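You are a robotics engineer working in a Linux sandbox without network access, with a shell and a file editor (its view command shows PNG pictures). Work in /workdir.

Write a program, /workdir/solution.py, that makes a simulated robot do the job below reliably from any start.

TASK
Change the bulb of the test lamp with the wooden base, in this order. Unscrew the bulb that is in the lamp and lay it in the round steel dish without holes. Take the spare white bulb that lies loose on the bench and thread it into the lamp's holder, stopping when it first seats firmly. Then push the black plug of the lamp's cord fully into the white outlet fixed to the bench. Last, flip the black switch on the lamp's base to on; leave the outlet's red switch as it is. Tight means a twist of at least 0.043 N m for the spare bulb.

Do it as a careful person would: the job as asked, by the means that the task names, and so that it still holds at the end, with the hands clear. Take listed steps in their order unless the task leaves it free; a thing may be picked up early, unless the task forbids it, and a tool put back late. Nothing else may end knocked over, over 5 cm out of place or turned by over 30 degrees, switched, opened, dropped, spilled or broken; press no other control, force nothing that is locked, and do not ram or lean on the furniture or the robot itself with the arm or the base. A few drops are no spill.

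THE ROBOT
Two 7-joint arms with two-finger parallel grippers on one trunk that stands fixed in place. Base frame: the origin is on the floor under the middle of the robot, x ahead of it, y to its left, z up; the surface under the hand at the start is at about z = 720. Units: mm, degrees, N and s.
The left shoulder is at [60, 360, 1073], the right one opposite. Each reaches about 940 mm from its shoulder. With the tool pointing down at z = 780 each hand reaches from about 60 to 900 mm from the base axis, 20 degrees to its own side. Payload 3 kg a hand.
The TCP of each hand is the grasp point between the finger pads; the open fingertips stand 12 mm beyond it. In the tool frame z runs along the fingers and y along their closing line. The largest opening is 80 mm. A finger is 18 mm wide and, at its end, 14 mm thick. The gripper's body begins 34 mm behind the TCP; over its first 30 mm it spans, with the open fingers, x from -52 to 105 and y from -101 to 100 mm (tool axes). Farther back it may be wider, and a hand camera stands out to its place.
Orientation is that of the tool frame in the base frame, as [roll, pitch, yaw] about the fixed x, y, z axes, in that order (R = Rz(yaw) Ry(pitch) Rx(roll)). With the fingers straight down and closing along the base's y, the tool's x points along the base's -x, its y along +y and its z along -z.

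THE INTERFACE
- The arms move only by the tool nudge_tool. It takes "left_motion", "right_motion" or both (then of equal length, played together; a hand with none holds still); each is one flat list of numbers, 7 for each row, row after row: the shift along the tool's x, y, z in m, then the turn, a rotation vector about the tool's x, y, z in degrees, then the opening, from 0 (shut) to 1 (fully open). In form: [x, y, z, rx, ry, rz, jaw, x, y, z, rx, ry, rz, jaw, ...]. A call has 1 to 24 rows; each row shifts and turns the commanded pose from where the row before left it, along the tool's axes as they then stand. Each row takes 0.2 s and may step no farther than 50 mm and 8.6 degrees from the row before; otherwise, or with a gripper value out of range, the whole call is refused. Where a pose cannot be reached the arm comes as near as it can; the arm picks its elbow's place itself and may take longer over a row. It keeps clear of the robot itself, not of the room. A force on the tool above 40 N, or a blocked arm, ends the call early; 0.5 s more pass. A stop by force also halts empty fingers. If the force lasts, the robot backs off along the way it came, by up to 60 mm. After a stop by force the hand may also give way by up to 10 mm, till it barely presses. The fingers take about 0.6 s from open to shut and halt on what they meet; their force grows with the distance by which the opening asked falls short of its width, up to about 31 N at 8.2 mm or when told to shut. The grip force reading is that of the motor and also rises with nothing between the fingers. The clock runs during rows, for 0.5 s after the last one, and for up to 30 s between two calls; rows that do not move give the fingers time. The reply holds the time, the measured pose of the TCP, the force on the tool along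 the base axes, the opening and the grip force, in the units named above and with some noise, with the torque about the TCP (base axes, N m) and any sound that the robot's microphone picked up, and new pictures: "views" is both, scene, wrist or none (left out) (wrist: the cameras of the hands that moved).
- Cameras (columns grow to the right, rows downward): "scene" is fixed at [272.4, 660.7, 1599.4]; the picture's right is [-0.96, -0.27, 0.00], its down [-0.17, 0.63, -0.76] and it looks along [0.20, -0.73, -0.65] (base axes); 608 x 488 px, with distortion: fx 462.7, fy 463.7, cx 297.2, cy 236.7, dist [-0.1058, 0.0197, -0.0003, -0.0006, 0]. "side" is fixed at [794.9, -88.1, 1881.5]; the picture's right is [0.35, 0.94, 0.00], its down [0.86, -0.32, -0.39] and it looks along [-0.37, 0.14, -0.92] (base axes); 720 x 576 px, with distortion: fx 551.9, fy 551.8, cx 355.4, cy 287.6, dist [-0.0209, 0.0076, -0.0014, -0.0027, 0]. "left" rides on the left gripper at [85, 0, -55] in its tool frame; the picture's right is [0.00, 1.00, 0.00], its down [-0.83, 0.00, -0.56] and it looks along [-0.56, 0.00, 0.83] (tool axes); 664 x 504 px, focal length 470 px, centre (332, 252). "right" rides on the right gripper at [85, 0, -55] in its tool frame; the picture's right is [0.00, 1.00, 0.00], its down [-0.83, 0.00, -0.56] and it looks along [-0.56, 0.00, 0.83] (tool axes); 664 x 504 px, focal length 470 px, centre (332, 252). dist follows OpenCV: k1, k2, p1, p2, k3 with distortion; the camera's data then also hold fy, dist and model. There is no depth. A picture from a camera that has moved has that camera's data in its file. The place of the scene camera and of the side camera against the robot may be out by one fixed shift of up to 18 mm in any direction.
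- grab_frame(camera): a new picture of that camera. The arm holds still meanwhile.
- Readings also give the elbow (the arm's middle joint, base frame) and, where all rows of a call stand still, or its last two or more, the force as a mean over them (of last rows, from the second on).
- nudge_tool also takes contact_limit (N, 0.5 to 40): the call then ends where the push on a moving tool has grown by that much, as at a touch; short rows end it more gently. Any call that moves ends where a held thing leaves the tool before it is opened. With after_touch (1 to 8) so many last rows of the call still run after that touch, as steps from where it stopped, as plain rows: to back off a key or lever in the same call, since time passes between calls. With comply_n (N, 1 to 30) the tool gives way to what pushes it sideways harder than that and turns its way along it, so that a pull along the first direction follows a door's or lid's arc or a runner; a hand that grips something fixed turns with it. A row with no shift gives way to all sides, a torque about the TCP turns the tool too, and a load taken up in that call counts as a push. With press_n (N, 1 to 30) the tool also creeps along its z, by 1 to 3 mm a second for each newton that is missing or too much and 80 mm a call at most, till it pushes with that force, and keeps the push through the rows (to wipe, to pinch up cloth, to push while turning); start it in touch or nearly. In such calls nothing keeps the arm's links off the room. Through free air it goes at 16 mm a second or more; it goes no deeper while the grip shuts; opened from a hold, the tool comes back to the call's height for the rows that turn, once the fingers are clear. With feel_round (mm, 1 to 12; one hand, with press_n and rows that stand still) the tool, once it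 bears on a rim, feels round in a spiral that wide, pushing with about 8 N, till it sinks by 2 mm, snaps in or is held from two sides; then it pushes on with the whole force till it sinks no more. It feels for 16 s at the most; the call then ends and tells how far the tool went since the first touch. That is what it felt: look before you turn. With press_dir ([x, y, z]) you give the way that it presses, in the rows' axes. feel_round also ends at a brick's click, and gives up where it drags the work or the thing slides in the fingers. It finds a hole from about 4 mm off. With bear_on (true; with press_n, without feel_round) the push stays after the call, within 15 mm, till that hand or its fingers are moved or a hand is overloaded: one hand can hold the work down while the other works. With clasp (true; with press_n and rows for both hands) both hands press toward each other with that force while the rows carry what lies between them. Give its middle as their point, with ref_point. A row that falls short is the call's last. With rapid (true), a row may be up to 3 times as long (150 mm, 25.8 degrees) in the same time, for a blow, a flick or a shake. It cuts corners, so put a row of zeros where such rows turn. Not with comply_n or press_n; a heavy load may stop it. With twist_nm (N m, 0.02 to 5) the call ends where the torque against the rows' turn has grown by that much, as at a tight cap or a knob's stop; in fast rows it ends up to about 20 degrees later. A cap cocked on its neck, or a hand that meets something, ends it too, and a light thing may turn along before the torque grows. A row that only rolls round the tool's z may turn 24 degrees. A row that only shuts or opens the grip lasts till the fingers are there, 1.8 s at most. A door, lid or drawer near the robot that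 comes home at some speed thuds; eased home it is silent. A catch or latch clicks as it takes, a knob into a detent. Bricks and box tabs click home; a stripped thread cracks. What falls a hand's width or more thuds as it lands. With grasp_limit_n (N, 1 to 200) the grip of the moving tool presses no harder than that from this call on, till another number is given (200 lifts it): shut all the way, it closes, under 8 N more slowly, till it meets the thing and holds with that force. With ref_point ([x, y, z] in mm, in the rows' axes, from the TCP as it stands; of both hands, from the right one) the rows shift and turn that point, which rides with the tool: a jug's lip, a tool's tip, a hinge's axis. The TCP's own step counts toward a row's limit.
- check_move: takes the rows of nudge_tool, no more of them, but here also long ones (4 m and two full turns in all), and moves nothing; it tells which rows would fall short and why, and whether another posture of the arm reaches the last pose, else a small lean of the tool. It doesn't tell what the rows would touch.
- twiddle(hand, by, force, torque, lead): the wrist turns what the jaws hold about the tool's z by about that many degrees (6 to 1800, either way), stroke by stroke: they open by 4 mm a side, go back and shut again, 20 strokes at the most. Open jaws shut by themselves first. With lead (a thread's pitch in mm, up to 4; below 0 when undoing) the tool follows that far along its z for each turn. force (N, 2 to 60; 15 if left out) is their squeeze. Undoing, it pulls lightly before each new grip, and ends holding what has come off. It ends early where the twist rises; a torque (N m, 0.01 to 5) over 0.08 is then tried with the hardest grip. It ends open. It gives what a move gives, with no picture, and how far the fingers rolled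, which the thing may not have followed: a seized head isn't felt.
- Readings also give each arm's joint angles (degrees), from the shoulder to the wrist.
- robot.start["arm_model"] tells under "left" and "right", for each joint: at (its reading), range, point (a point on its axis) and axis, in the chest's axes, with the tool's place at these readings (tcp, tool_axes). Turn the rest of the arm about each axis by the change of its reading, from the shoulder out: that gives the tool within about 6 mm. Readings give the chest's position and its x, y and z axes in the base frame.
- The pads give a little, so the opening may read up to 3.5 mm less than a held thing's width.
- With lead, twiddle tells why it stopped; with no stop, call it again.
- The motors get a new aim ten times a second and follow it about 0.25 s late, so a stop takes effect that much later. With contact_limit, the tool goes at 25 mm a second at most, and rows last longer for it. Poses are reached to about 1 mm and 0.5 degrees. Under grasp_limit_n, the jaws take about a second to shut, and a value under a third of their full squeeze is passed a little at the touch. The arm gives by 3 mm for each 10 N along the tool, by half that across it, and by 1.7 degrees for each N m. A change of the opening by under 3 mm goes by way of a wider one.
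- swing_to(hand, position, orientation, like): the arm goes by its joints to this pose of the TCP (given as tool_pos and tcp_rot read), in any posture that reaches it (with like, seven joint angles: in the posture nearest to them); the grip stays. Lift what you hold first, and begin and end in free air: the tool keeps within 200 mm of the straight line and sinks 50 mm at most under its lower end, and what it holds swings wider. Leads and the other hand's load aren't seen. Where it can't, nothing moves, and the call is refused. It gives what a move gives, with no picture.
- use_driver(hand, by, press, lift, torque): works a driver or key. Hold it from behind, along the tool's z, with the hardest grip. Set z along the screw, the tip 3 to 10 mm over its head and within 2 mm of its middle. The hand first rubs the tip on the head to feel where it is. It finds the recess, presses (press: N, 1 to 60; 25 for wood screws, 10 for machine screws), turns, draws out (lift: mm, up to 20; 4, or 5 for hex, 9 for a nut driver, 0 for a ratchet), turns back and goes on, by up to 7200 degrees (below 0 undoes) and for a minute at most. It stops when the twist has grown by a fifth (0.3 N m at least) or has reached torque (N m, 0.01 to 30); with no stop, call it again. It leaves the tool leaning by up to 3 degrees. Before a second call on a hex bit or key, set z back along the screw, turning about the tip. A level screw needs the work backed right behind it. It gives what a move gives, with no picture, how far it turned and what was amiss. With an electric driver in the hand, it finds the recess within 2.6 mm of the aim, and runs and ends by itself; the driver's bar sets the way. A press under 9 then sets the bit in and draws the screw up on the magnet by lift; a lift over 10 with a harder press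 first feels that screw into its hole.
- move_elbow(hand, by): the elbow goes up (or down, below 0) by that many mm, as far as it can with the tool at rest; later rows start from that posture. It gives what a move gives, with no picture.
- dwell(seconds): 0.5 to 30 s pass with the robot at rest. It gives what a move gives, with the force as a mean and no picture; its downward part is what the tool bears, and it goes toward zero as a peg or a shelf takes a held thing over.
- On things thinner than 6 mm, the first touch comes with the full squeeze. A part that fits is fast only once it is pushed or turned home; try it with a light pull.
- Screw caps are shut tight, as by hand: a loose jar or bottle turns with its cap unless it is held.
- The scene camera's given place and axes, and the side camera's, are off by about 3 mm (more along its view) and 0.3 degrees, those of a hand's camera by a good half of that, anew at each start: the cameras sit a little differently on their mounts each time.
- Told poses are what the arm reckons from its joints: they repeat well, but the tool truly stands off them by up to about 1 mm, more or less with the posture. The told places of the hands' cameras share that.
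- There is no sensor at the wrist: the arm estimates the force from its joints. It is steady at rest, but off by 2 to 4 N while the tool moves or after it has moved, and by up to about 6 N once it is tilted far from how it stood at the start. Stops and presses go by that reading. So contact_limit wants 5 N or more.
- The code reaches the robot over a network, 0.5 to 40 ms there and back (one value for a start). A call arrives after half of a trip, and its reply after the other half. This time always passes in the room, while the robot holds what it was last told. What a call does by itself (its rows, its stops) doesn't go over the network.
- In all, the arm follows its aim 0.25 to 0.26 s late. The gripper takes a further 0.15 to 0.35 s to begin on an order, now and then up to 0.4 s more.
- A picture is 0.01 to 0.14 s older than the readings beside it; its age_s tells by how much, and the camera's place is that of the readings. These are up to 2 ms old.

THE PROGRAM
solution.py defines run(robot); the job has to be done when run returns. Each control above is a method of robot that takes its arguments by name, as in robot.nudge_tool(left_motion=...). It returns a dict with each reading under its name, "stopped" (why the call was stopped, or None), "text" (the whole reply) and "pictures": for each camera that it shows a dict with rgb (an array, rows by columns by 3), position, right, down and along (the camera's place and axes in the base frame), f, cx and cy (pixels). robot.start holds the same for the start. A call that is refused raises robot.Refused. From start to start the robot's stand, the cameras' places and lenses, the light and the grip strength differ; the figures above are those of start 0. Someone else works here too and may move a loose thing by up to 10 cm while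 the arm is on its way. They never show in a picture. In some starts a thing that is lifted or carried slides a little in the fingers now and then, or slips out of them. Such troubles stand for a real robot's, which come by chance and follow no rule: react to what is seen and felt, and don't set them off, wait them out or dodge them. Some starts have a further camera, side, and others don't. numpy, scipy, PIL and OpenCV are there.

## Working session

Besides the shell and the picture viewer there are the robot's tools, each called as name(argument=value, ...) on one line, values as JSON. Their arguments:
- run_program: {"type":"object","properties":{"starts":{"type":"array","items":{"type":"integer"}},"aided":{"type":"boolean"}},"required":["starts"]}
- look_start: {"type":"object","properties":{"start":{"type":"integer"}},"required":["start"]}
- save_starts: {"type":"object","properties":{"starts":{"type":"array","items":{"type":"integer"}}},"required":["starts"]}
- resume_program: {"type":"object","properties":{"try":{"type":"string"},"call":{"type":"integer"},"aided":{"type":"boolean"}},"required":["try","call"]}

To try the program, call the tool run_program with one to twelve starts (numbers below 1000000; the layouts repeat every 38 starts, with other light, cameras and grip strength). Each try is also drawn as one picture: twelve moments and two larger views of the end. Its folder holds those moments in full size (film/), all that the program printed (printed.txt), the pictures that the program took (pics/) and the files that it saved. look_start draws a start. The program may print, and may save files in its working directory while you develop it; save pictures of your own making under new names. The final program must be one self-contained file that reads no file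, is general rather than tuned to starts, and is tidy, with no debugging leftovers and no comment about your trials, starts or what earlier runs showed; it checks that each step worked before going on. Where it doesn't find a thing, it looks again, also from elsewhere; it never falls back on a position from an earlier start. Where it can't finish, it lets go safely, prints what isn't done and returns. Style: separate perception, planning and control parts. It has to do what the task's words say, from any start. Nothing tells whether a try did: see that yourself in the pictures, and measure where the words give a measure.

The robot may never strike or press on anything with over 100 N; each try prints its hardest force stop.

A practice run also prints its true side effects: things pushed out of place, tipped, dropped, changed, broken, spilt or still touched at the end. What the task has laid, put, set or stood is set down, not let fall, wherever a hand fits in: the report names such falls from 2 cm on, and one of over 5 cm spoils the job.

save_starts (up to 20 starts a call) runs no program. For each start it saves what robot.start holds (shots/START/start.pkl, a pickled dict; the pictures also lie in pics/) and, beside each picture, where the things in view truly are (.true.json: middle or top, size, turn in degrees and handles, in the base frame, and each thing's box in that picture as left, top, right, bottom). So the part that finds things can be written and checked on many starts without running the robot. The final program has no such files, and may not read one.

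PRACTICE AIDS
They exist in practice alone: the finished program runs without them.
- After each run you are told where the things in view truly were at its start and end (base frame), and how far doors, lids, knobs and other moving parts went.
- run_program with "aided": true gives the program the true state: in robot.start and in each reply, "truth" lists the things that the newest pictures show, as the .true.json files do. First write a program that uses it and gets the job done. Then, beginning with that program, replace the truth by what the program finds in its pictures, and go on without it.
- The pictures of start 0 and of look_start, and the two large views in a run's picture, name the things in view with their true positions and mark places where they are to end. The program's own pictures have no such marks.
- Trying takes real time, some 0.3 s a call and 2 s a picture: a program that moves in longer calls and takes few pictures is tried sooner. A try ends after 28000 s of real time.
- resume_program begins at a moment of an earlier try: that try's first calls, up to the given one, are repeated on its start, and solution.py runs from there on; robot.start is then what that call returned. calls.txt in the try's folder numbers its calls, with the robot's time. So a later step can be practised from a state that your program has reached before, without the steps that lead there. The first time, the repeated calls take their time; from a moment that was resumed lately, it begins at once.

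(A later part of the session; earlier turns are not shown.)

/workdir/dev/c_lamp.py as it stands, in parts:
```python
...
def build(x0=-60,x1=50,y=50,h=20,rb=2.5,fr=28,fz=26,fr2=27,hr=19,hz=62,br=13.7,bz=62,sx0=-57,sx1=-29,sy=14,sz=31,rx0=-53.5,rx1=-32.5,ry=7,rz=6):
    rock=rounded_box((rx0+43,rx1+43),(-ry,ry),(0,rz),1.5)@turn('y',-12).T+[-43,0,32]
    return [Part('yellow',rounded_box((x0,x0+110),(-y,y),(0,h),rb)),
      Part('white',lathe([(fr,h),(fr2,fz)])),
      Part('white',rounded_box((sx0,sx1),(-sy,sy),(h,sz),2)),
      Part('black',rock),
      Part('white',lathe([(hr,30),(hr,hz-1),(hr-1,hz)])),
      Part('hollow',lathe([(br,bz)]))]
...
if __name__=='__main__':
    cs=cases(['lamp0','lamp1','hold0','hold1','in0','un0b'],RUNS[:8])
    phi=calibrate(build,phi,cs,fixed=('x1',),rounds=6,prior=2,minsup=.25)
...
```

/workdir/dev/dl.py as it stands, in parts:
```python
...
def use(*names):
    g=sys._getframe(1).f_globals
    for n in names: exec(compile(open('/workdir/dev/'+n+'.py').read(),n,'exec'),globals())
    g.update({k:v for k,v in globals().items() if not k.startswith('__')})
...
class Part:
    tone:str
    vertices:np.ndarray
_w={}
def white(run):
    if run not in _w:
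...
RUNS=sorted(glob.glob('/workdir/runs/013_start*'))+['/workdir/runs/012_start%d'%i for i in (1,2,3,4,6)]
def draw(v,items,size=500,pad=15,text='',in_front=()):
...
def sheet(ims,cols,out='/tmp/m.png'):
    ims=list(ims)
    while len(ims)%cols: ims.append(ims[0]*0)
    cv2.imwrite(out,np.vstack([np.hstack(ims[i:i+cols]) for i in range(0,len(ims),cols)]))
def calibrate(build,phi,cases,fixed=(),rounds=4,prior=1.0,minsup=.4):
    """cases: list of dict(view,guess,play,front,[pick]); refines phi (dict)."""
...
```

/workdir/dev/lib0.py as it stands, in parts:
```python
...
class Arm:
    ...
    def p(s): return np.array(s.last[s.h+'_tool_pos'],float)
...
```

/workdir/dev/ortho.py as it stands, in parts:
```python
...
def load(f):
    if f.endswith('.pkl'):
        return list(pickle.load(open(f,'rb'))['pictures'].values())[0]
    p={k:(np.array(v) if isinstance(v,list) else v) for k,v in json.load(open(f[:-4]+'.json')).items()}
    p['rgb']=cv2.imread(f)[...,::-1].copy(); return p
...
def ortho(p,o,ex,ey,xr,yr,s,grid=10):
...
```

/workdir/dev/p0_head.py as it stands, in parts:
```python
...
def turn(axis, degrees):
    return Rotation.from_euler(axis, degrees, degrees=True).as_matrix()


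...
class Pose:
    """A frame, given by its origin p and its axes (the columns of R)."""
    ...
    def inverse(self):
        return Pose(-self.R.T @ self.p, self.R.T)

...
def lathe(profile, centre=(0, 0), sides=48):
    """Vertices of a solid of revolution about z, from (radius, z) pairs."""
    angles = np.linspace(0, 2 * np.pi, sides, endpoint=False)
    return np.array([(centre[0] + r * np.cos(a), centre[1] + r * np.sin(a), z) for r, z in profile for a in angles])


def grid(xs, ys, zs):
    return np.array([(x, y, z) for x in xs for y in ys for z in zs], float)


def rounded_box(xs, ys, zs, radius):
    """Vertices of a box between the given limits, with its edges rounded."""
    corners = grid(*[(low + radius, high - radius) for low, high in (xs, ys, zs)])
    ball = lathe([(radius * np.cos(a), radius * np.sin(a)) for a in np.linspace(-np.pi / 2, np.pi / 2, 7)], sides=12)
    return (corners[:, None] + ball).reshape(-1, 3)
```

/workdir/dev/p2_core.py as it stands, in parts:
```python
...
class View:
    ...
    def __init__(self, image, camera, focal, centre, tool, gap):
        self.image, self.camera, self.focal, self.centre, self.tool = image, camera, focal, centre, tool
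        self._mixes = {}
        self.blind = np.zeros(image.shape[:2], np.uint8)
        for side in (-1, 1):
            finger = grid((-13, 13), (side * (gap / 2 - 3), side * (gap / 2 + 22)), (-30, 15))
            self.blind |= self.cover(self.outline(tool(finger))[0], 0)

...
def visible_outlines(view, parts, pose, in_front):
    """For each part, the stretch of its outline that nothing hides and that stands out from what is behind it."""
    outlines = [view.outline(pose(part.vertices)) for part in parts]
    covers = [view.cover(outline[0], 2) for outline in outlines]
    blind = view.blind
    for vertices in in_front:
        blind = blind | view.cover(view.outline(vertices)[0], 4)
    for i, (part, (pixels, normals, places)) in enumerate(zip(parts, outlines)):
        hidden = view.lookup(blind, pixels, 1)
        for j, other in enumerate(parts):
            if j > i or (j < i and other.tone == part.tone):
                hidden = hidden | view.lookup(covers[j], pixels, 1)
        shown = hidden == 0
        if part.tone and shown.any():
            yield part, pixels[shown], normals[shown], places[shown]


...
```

View /tmp/m.png

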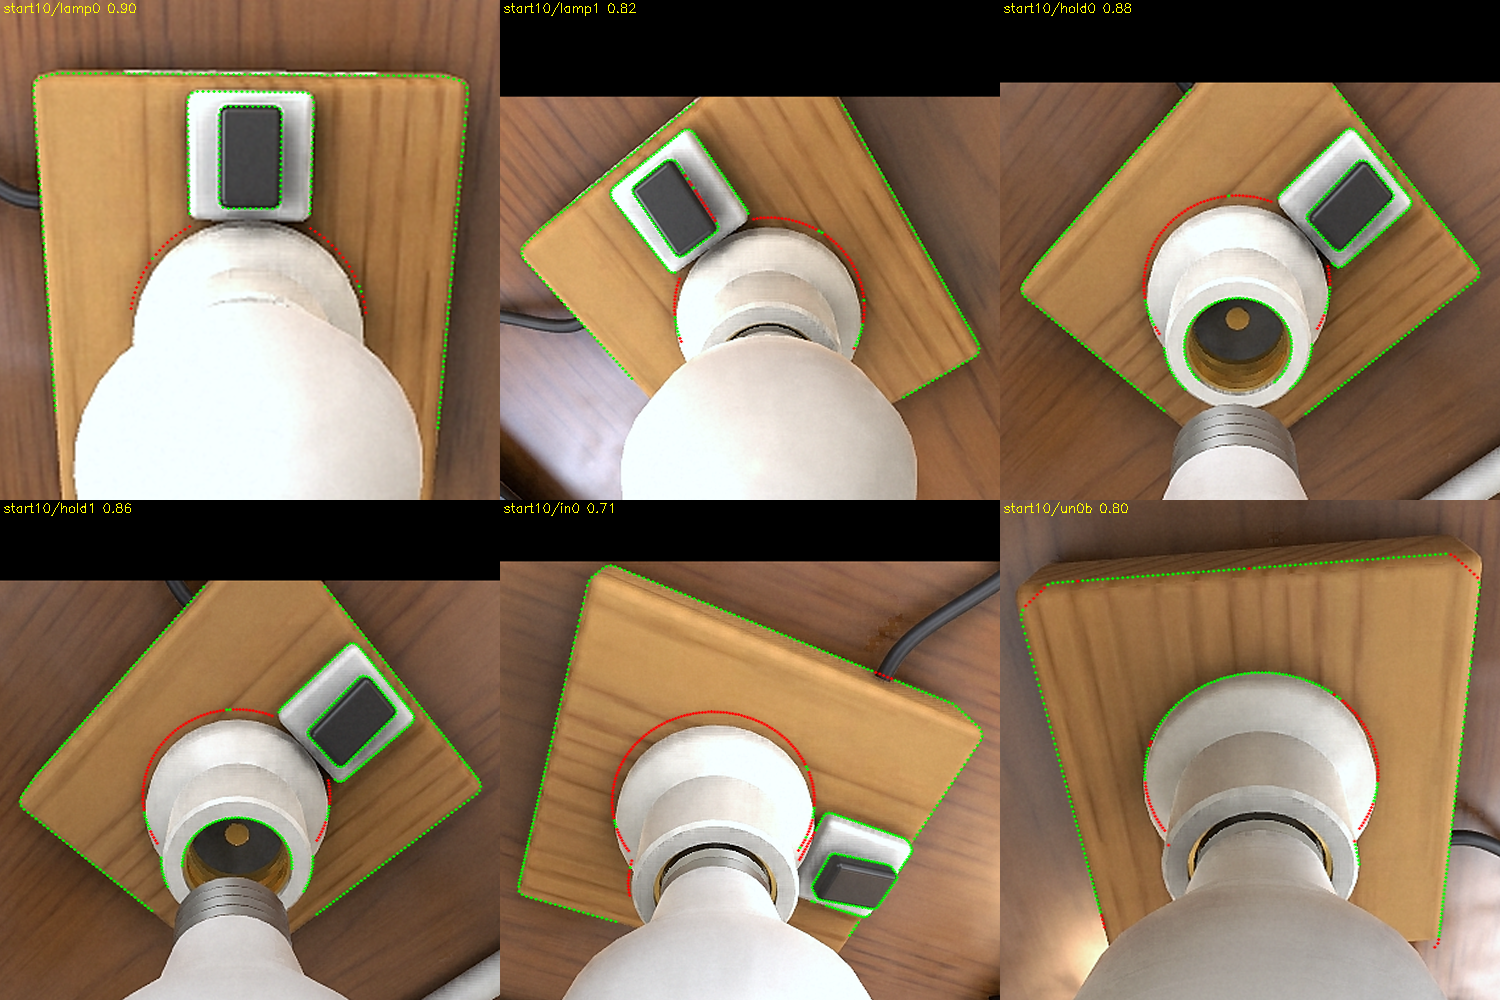

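```bash
cd /workdir/dev && python3 - <<'E'
import re
s=open('p2_core.py').read()
s=s.replace("shown = hidden == 0\n        if part.tone and shown.any():","shown = (hidden == 0) & (pose.inverse()(places)[:, 2] > part.shaded_below)\n        if shown.any():")
open('p2_core.py','w').write(s)
s=open('dl.py').read()
s=s.replace("    vertices:np.ndarray\n","    vertices:np.ndarray\n    shaded_below:float=-1e9\n")
open('dl.py','w').write(s)
s=open('c_lamp.py').read()
s=re.sub(r"def build\(.*\):","def build(x0=-60,y=50,h=22,rb=3,fr=28.5,fz=23,fz2=26,hr=20,hz=62,br=14.6,bz=62,sx0=-57.5,sx1=-29.5,sy=14,sz=31,rx0=-54,rx1=-32.7,ry=7,rz=6.3,rz0=-1):",s)
s=s.replace("(0,h),rb))","(0,h),rb),16)").replace("[(fr,h),(fr2,fz)]","[(fr,fz),(fr,fz2)]").replace("(0,rz),1.5","(rz0,rz),1.5").replace("(h,sz)","(22,sz)").replace("RUNS[:8]","RUNS")
s+='''    for n in ['lamp0','lamp1','hold0','hold1','in0','un0b']:
        e=np.array([c['pose'].p-c['guess'].p for c in cs if n+'.' in c['view'].name]); print(n,e.mean(0).round(2),e.std(0).round(2))
'''
open('c_lamp.py','w').write(s)
E
time python3 c_lamp.py
```

```text
0 sup 0.94 min 0.80 res 0.446 step 3.66
1 sup 1.00 min 0.98 res 0.241 step 0.65
2 sup 0.99 min 0.94 res 0.218 step 0.16
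3 sup 0.99 min 0.95 res 0.216 step 0.07
4 sup 0.99 min 0.95 res 0.200 step 0.02
5 sup 0.99 min 0.94 res 0.199 step 0.01
{'x0': -60.02, 'y': 49.97, 'h': 22.12, 'rb': 3.11, 'fr': 28.06, 'fz': 22.26, 'fz2': 29.14, 'hr': 20.07, 'hz': 59.98, 'br': 14.6, 'bz': 60.13, 'sx0': -57.05, 'sx1': -28.94, 'sy': 14.07, 'sz': 29.13, 'rx0': -54.18, 'rx1': -32.68, 'ry': 6.81, 'rz': 4.34, 'rz0': -2.21}
lamp0 [ 0.37 -0.44  1.8 ] [1.04 1.32 1.84]
lamp1 [ 0.04 -0.4   1.38] [0.85 1.45 1.82]
hold0 [ 0.22 -0.04  1.11] [1.37 1.12 1.85]
hold1 [ 0.23 -0.17  1.24] [1.37 1.16 1.89]
in0 [ 0.03 -0.15  1.18] [1.07 1.54 1.85]
un0b [ 0.16 -0.26  1.32] [1.28 1.49 1.75]
real	0m28.504s
user	0m27.806s
sys	0m0.747s
```

View /tmp/m.png

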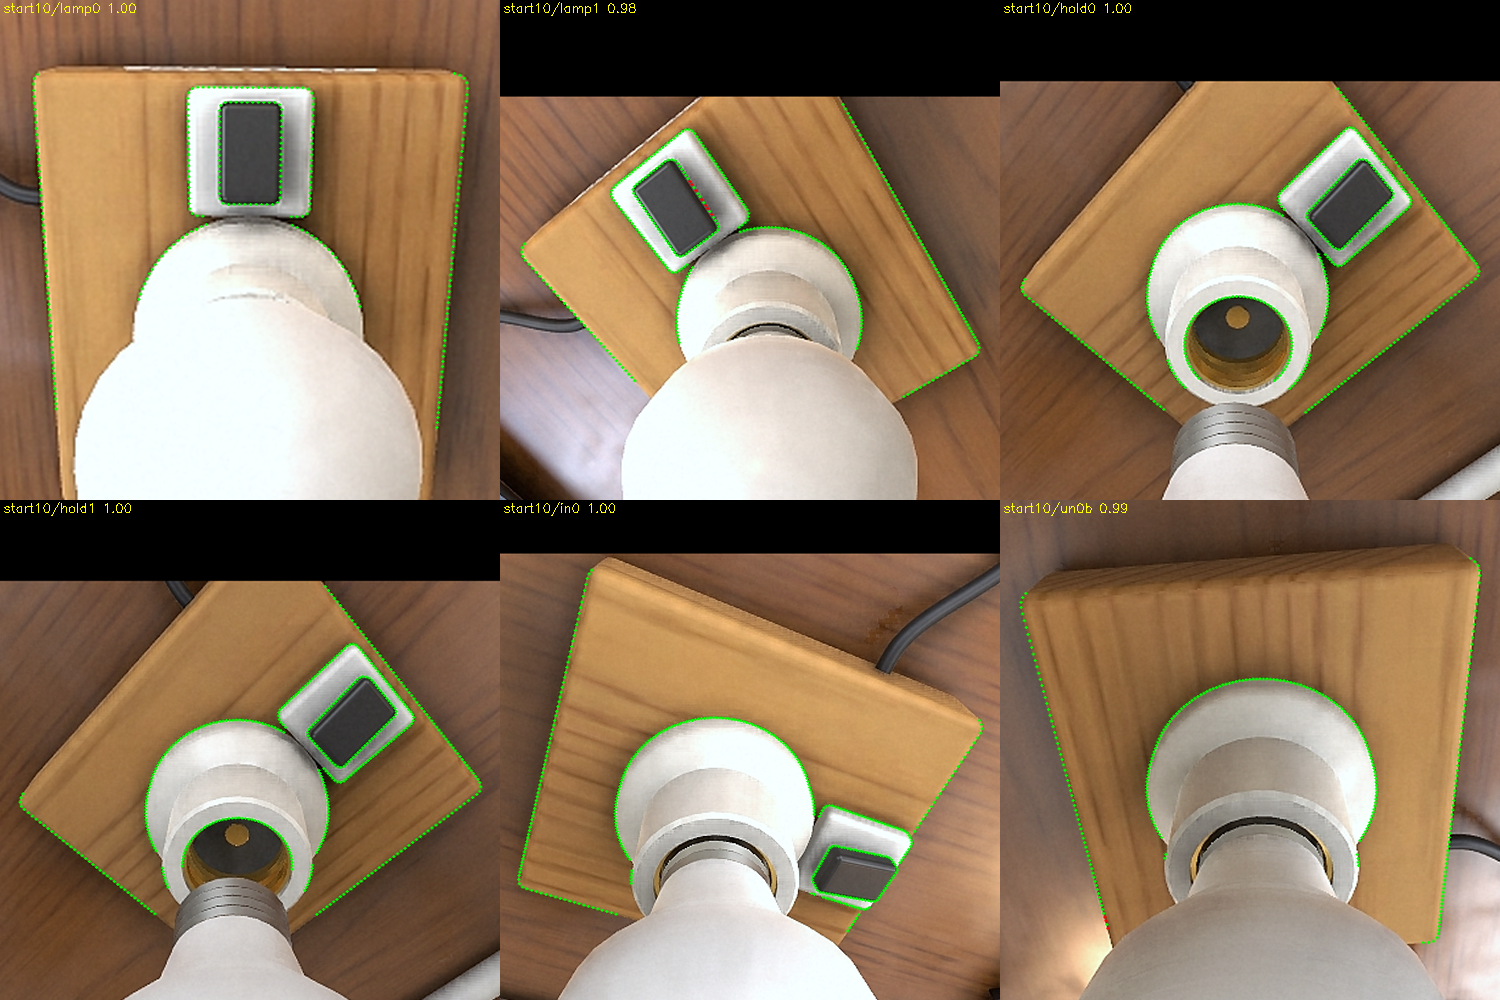

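```bash
cd /workdir && cat > /tmp/o.py <<'E'
import sys; sys.path.insert(0,'dev')
from ortho import *
a=ortho(load('runs/013_start10/dish0.pkl'),[480,90,861],[0,1,0],[-np.sin(np.radians(70)),0,-np.cos(np.radians(70))],(-36,36),(-40,56),8)
d=np.array([np.cos(np.radians(120)),np.sin(np.radians(120)),0])
b=ortho(load('runs/013_start10/plug2.pkl'),[535,-159,733],[d[1],-d[0],0],-d,(-22,22),(-32,32),12)
c=ortho(load('runs/013_start10/outlet.pkl'),[620,-50,756],[0,1,0],[1,0,0],(-80,32),(-48,48),8)
cv2.imwrite('/tmp/m.png',np.hstack([a,b,c]))
E
python3 /tmp/o.py
```

```text
(no output)
```

View /tmp/m.png

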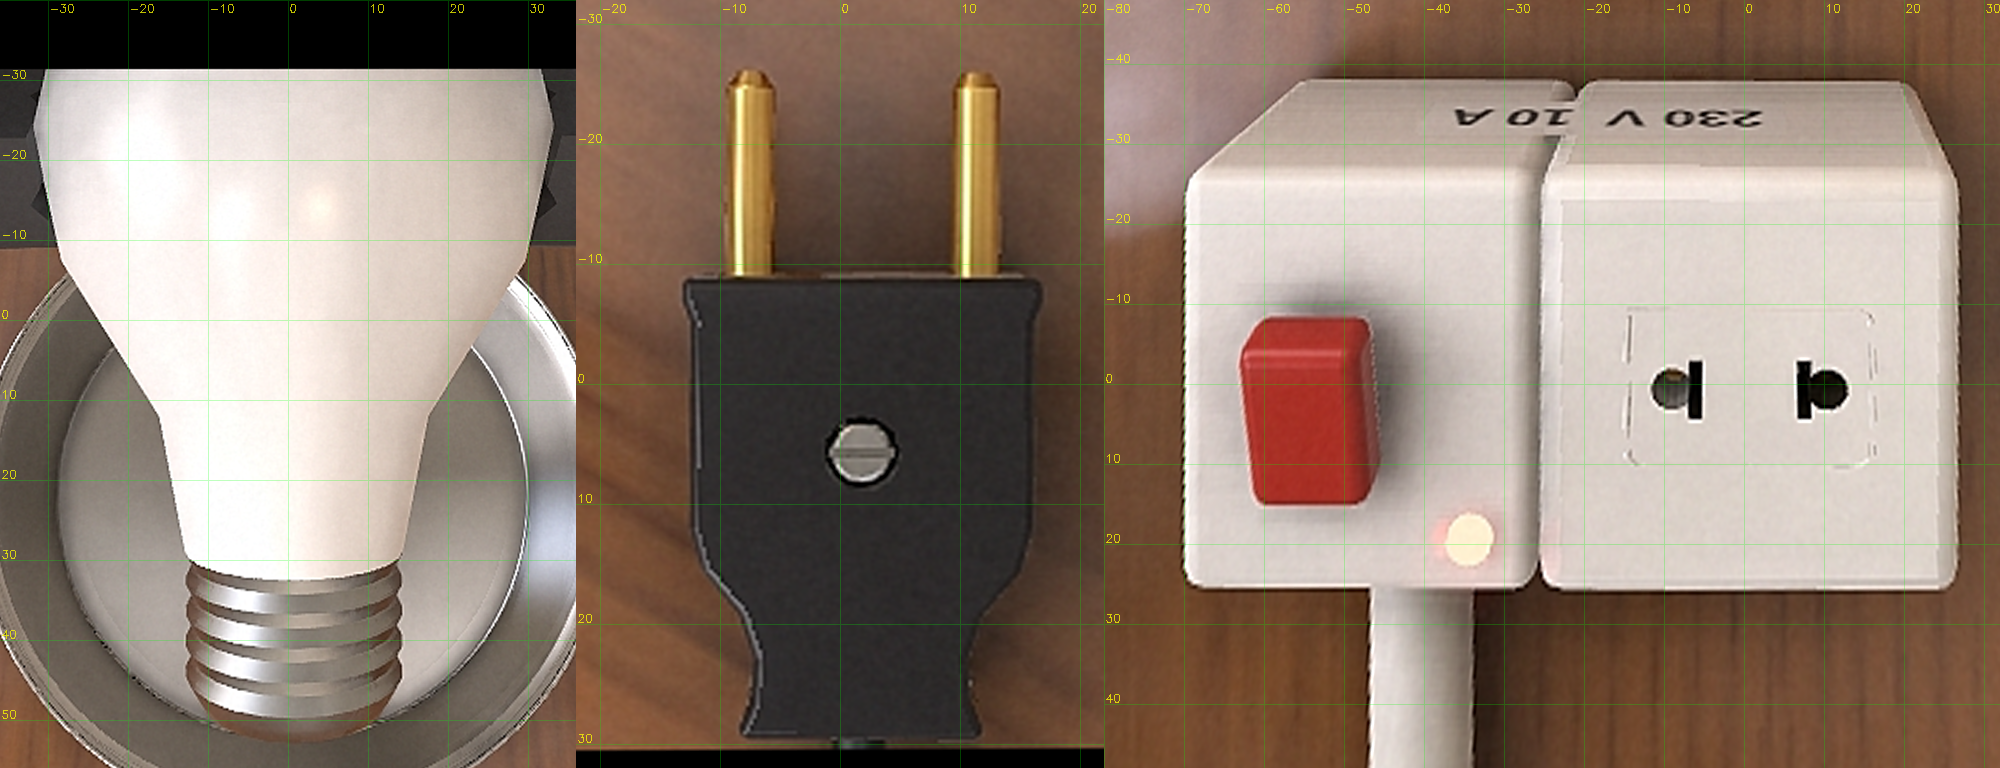

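```bash
cd /workdir/dev && cat > c_bulb.py <<'E'
from dl import *
use('p0_head','p2_core')
def build(r1=27,z1=-14,r2=16.5,z2=-33,r3=13.2,z3=-51,rt=13.3,zt=-64,r4=27,z4=12,r5=19,z5=23,r6=8,z6=29):
    return [Part('steel',lathe([(rt,zt),(rt,z3)])),
      Part('white',lathe([(r3,z3),(r2,z2)])),
      Part('white',lathe([(r2,z2),(r1,z1),(30,0),(r4,z4),(r5,z5),(r6,z6)]))]
import inspect
phi={k:p.default for k,p in inspect.signature(build).parameters.items()}
cs=[]
N=[('lamp0','lamp bulb'),('lamp1','lamp bulb'),('spare0','spare bulb'),('spare1','spare bulb'),('spare2','spare bulb'),('spare3','spare bulb'),('hold0','spare bulb'),('un0','lamp bulb')]
for r in RUNS:
    for n,k in N:
        f=f'{r}/{n}.pkl'
        if not os.path.exists(f): continue
        v=load(f)
        cs.append(dict(view=v,guess=Pose(np.array(v.truth[k]['centre'])+[0,0,20]),play=(5,5,3,*([2,2] if v.gap<70 else [.3,.3]),.01),reach=20,pick=[0,1,2] if k[0]=='s' else [2]))
phi=calibrate(build,phi,cs,rounds=6,prior=2,minsup=.25)
sheet([draw(c['view'],[([build(**phi)[i] for i in c['pick']],c['pose'])],text='%.2f'%c['sup']) for c in cs[:8]],4)
for n,k in N:
    e=np.array([c['pose'].p-c['guess'].p for c in cs if n+'.' in c['view'].name]); print(n,e.mean(0).round(2),e.std(0).round(2),min(c['sup'] for c in cs if n+'.' in c['view'].name))
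E
time python3 c_bulb.py
```

```text
0 sup 0.77 min 0.61 res 0.549 step 2.41
1 sup 0.91 min 0.75 res 0.311 step 2.56
2 sup 0.92 min 0.76 res 0.227 step 0.78
3 sup 0.92 min 0.76 res 0.219 step 0.20
4 sup 0.92 min 0.76 res 0.195 step 0.07
5 sup 0.92 min 0.76 res 0.193 step 0.03
{'r1': 26.97, 'z1': -14.18, 'r2': 15.92, 'z2': -32.65, 'r3': 13.17, 'z3': -47.86, 'rt': 12.9, 'zt': -62.94, 'r4': 27.02, 'z4': 13.99, 'r5': 16.25, 'z5': 25.78, 'r6': 8.0, 'z6': 29.0}
lamp0 [ 0.27 -0.28 -0.72] [1.06 1.24 1.92] 0.8871794871794871
lamp1 [ 0.04 -0.32 -0.93] [0.96 1.4  1.8 ] 0.9243027888446215
spare0 [ 0.06 -0.58 -0.38] [1.53 0.98 1.66] 0.9896907216494846
spare1 [ 0.19 -0.4  -0.46] [1.53 1.   1.69] 0.9547169811320755
spare2 [ 0.3  -0.39 -0.41] [1.49 1.01 1.73] 0.8377192982456141
spare3 [ 0.34 -0.32 -0.94] [1.51 1.01 1.75] 1.0
hold0 [ 0.18 -0.37 -0.85] [1.58 0.94 1.78] 0.8580246913580247
un0 [ 0.08 -0.31 -0.85] [1.05 1.38 1.88] 0.7635135135135135
real	0m13.273s
user	0m12.647s
sys	0m0.754s
```

View /tmp/m.png

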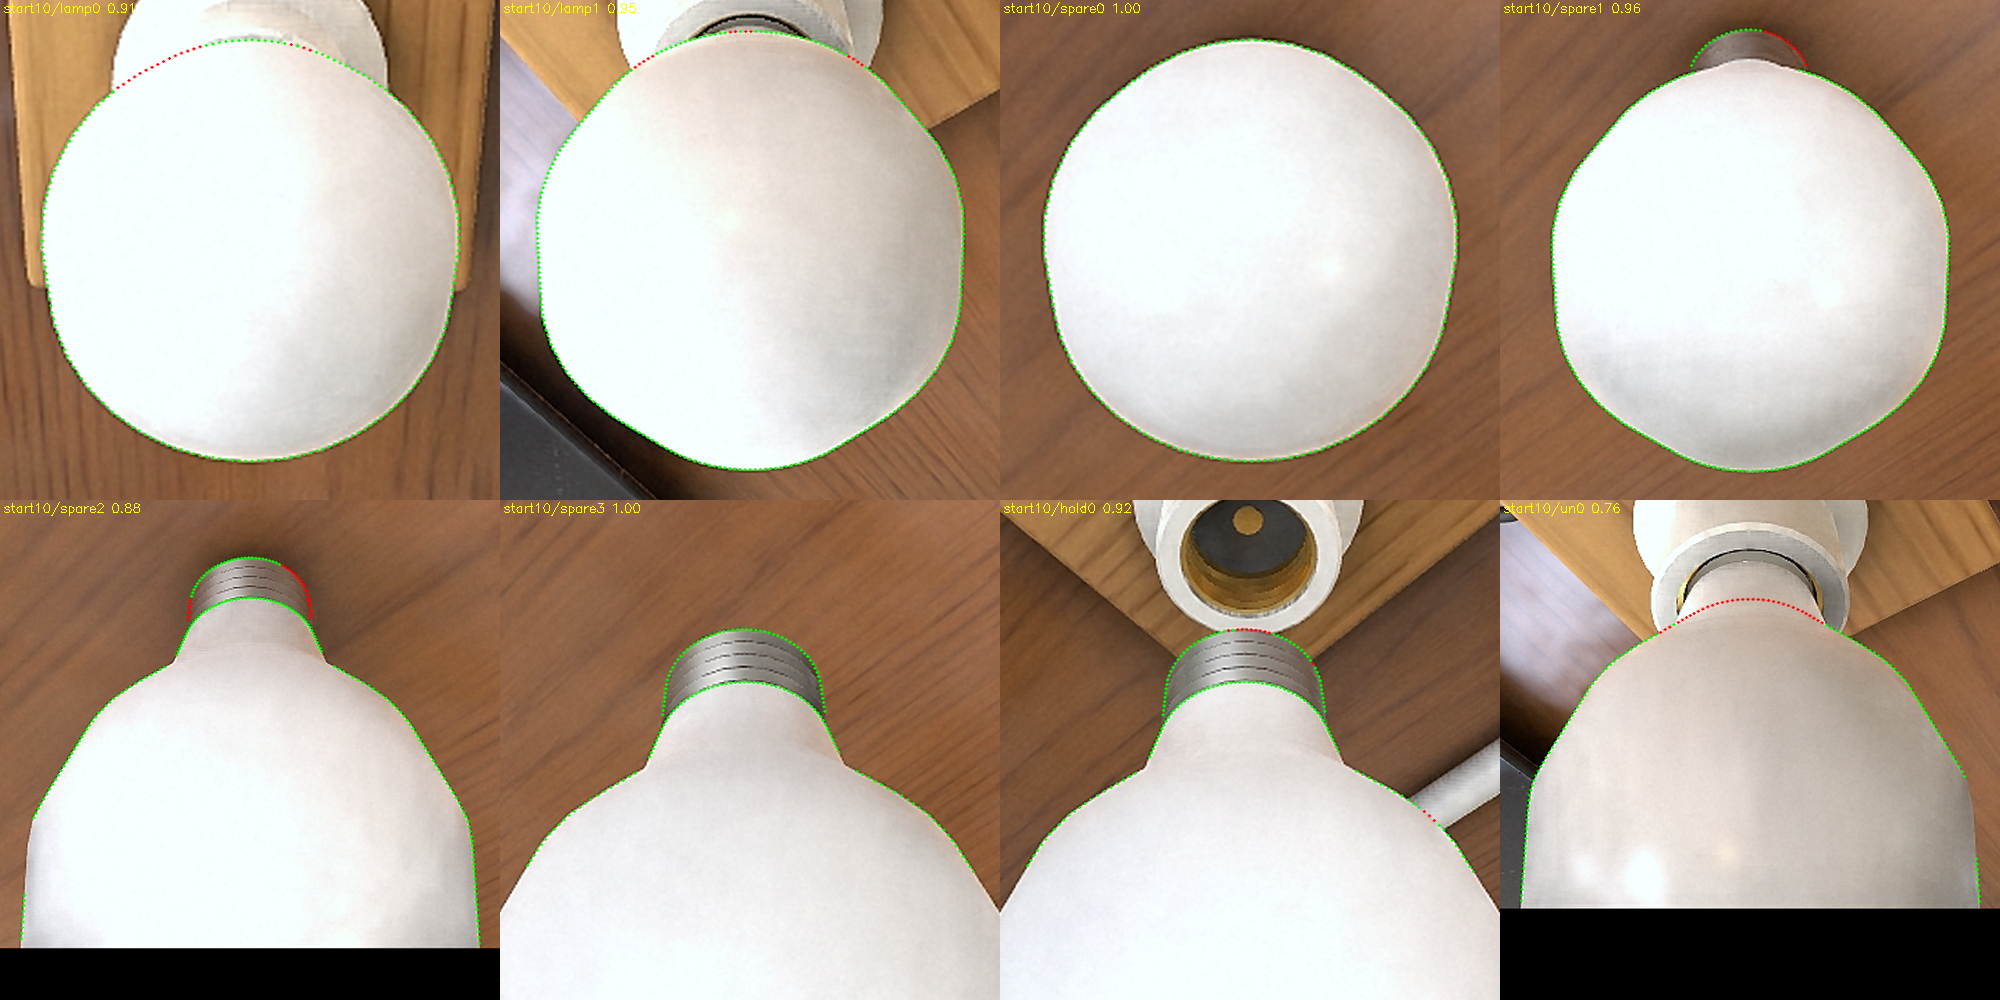

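```bash
cd /workdir/dev && sed -i 's|side \* (gap / 2 - 3)|side * (gap / 2 + 2)|' p2_core.py && cat > c_plug.py <<'E'
from dl import *
use('p0_head','p2_core')
import inspect
ALONG=turn('y',90).T
def build(w=13.6,xs=-23,wt=9,xt=-28,t=6.8,wl=14.5,xf=0,pr=2,pc=15.8,pt=1.2,sx=-14,sr=2.5,sz=7.5,xe=-37):
    pin=lambda y: lathe([(pr,0),(pr,pc),(pt,17)],sides=24)@ALONG+[0,y,0]
    body=np.vstack([grid([x],(-y,y),(-t,t)) for x,y in[(xf,w),(xs,w),(xt,wt)]])
    return [Part('yellow',pin(-9.5)),Part('yellow',pin(9.5)),Part('black',grid((xe,xt),(-wt,wt),(-t,t))),Part('black',body),Part('white',lathe([(sr,sz)],(sx,0),24))]
phi={k:p.default for k,p in inspect.signature(build).parameters.items()}
cs=[]
N=['plug0','plug1','plug2','plug4','plug5','plug7']
for r in RUNS:
    for n in N:
        f=f'{r}/{n}.pkl'
        if not os.path.exists(f): continue
        v=load(f); t=v.truth['black lamp plug']
        R=turn('z',t['yaw']+270) if t['tilt']>45 else np.array([[0,0,-1],[0,-1,0],[-1,0,0]]).T
        cs.append(dict(view=v,guess=Pose(np.array(t['centre'])+R@[10,0,0],R),play=(5,5,3,1,1,1),reach=20))
phi=calibrate(build,phi,cs,rounds=6,prior=1,minsup=.25)
ims=[draw(c['view'],[(build(**phi),c['pose'])],text='%.2f'%c['sup'],size=400) for c in cs[:5]]
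for n in N:
    e=np.array([c['pose'].p-c['guess'].p for c in cs if n+'.' in c['view'].name]); print(n,e.mean(0).round(2),e.std(0).round(2),min(c['sup'] for c in cs if n+'.' in c['view'].name))
def build(a=26,b=26,h=36,r=3,y0=-70,hz=36,hr=2.5,sy0=5.6,sy1=7.2,sx=3.5,rx=11,ry=7,rz=6,rz0=0,cy=-52):
    P=[Part('white',rounded_box((-a,a),(y0,b),(0,h),r),28),Part('red',rounded_box((-rx,rx),(-ry,ry),(rz0,rz),1.5)@turn('y',12).T+[0,cy,37])]
    for s in(-1,1): P+=[Part('hollow',lathe([(hr,hz)],(0,s*9.5),24)),Part('hollow',grid((-sx,sx),(s*sy0,s*sy1),[hz]))]
    return P
phi={k:p.default for k,p in inspect.signature(build).parameters.items()}
cs=[]
N=['outlet','plug0','plug1','plug5']
for r in RUNS:
    o=np.array(load(r+'/outlet.pkl').truth['outlet switch']['centre'])+[-1,52,-39]
    for n in N:
        f=f'{r}/{n}.pkl'
        if not os.path.exists(f): continue
        cs.append(dict(view=load(f),guess=Pose(o),play=(5,5,3,.3,.3,.5),reach=14))
phi=calibrate(build,phi,cs,rounds=6,prior=1,minsup=.25,fixed=('hz',))
ims+=[draw(c['view'],[(build(**phi),c['pose'])],text='%.2f'%c['sup'],size=400) for c in cs[:5]]
for n in N:
    e=np.array([c['pose'].p-c['guess'].p for c in cs if n+'.' in c['view'].name]); print(n,e.mean(0).round(2),e.std(0).round(2),min(c['sup'] for c in cs if n+'.' in c['view'].name))
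sheet(ims,5)
E
time python3 c_plug.py
```

```text
0 sup 0.78 min 0.56 res 0.666 step 1.22
1 sup 0.87 min 0.75 res 0.504 step 0.62
2 sup 0.88 min 0.77 res 0.496 step 0.24
3 sup 0.88 min 0.78 res 0.497 step 0.16
4 sup 0.88 min 0.77 res 0.384 step 0.25
5 sup 0.88 min 0.78 res 0.380 step 0.09
{'w': 13.56, 'xs': -21.45, 'wt': 8.69, 'xt': -27.85, 't': 8.04, 'wl': 14.5, 'xf': -0.36, 'pr': 1.82, 'pc': 15.58, 'pt': 0.93, 'sx': -14.02, 'sr': 2.35, 'sz': 6.78, 'xe': -36.32}
plug0 [ 0.49 -0.49 -0.97] [1.17 1.16 1.27] 0.7931034482758621
plug1 [ 0.31 -0.24 -0.99] [1.26 1.15 1.85] 0.7839506172839507
plug2 [ 0.19 -0.19  0.33] [1.24 1.04 1.92] 0.8771929824561403
plug4 [ 0.09 -0.54 -0.42] [1.24 1.03 1.97] 0.8591549295774648
plug5 [-0.16 -0.33 -0.76] [1.86 1.21 0.84] 0.8161764705882353
plug7 [-0.33 -0.27 -0.54] [1.9  1.05 0.89] 0.8172043010752689
0 sup 0.94 min 0.84 res 0.454 step 0.83
1 sup 0.98 min 0.92 res 0.268 step 0.11
2 sup 0.98 min 0.92 res 0.258 step 0.05
3 sup 0.98 min 0.92 res 0.258 step 0.02
4 sup 0.98 min 0.92 res 0.224 step 0.02
5 sup 0.98 min 0.92 res 0.225 step 0.01
{'a': 26.05, 'b': 26.02, 'h': 36.08, 'r': 3.23, 'y0': -69.96, 'hz': 36.0, 'hr': 2.33, 'sy0': 5.88, 'sy1': 7.43, 'sx': 3.4, 'rx': 10.67, 'ry': 6.75, 'rz': 5.77, 'rz0': -0.76, 'cy': -51.87}
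outlet [ 0.1  -0.38 -0.04] [1.1  1.09 1.92] 0.976897689768977
plug0 [-0.13 -0.77 -0.32] [1.12 1.11 1.8 ] 0.9174311926605505
plug1 [-0.07 -0.95  0.1 ] [1.5  1.06 1.93] 0.9612903225806452
plug5 [-0.24 -0.4  -0.43] [1.68 1.1  0.91] 0.9641434262948207
real	0m26.918s
user	0m26.432s
sys	0m0.643s
```

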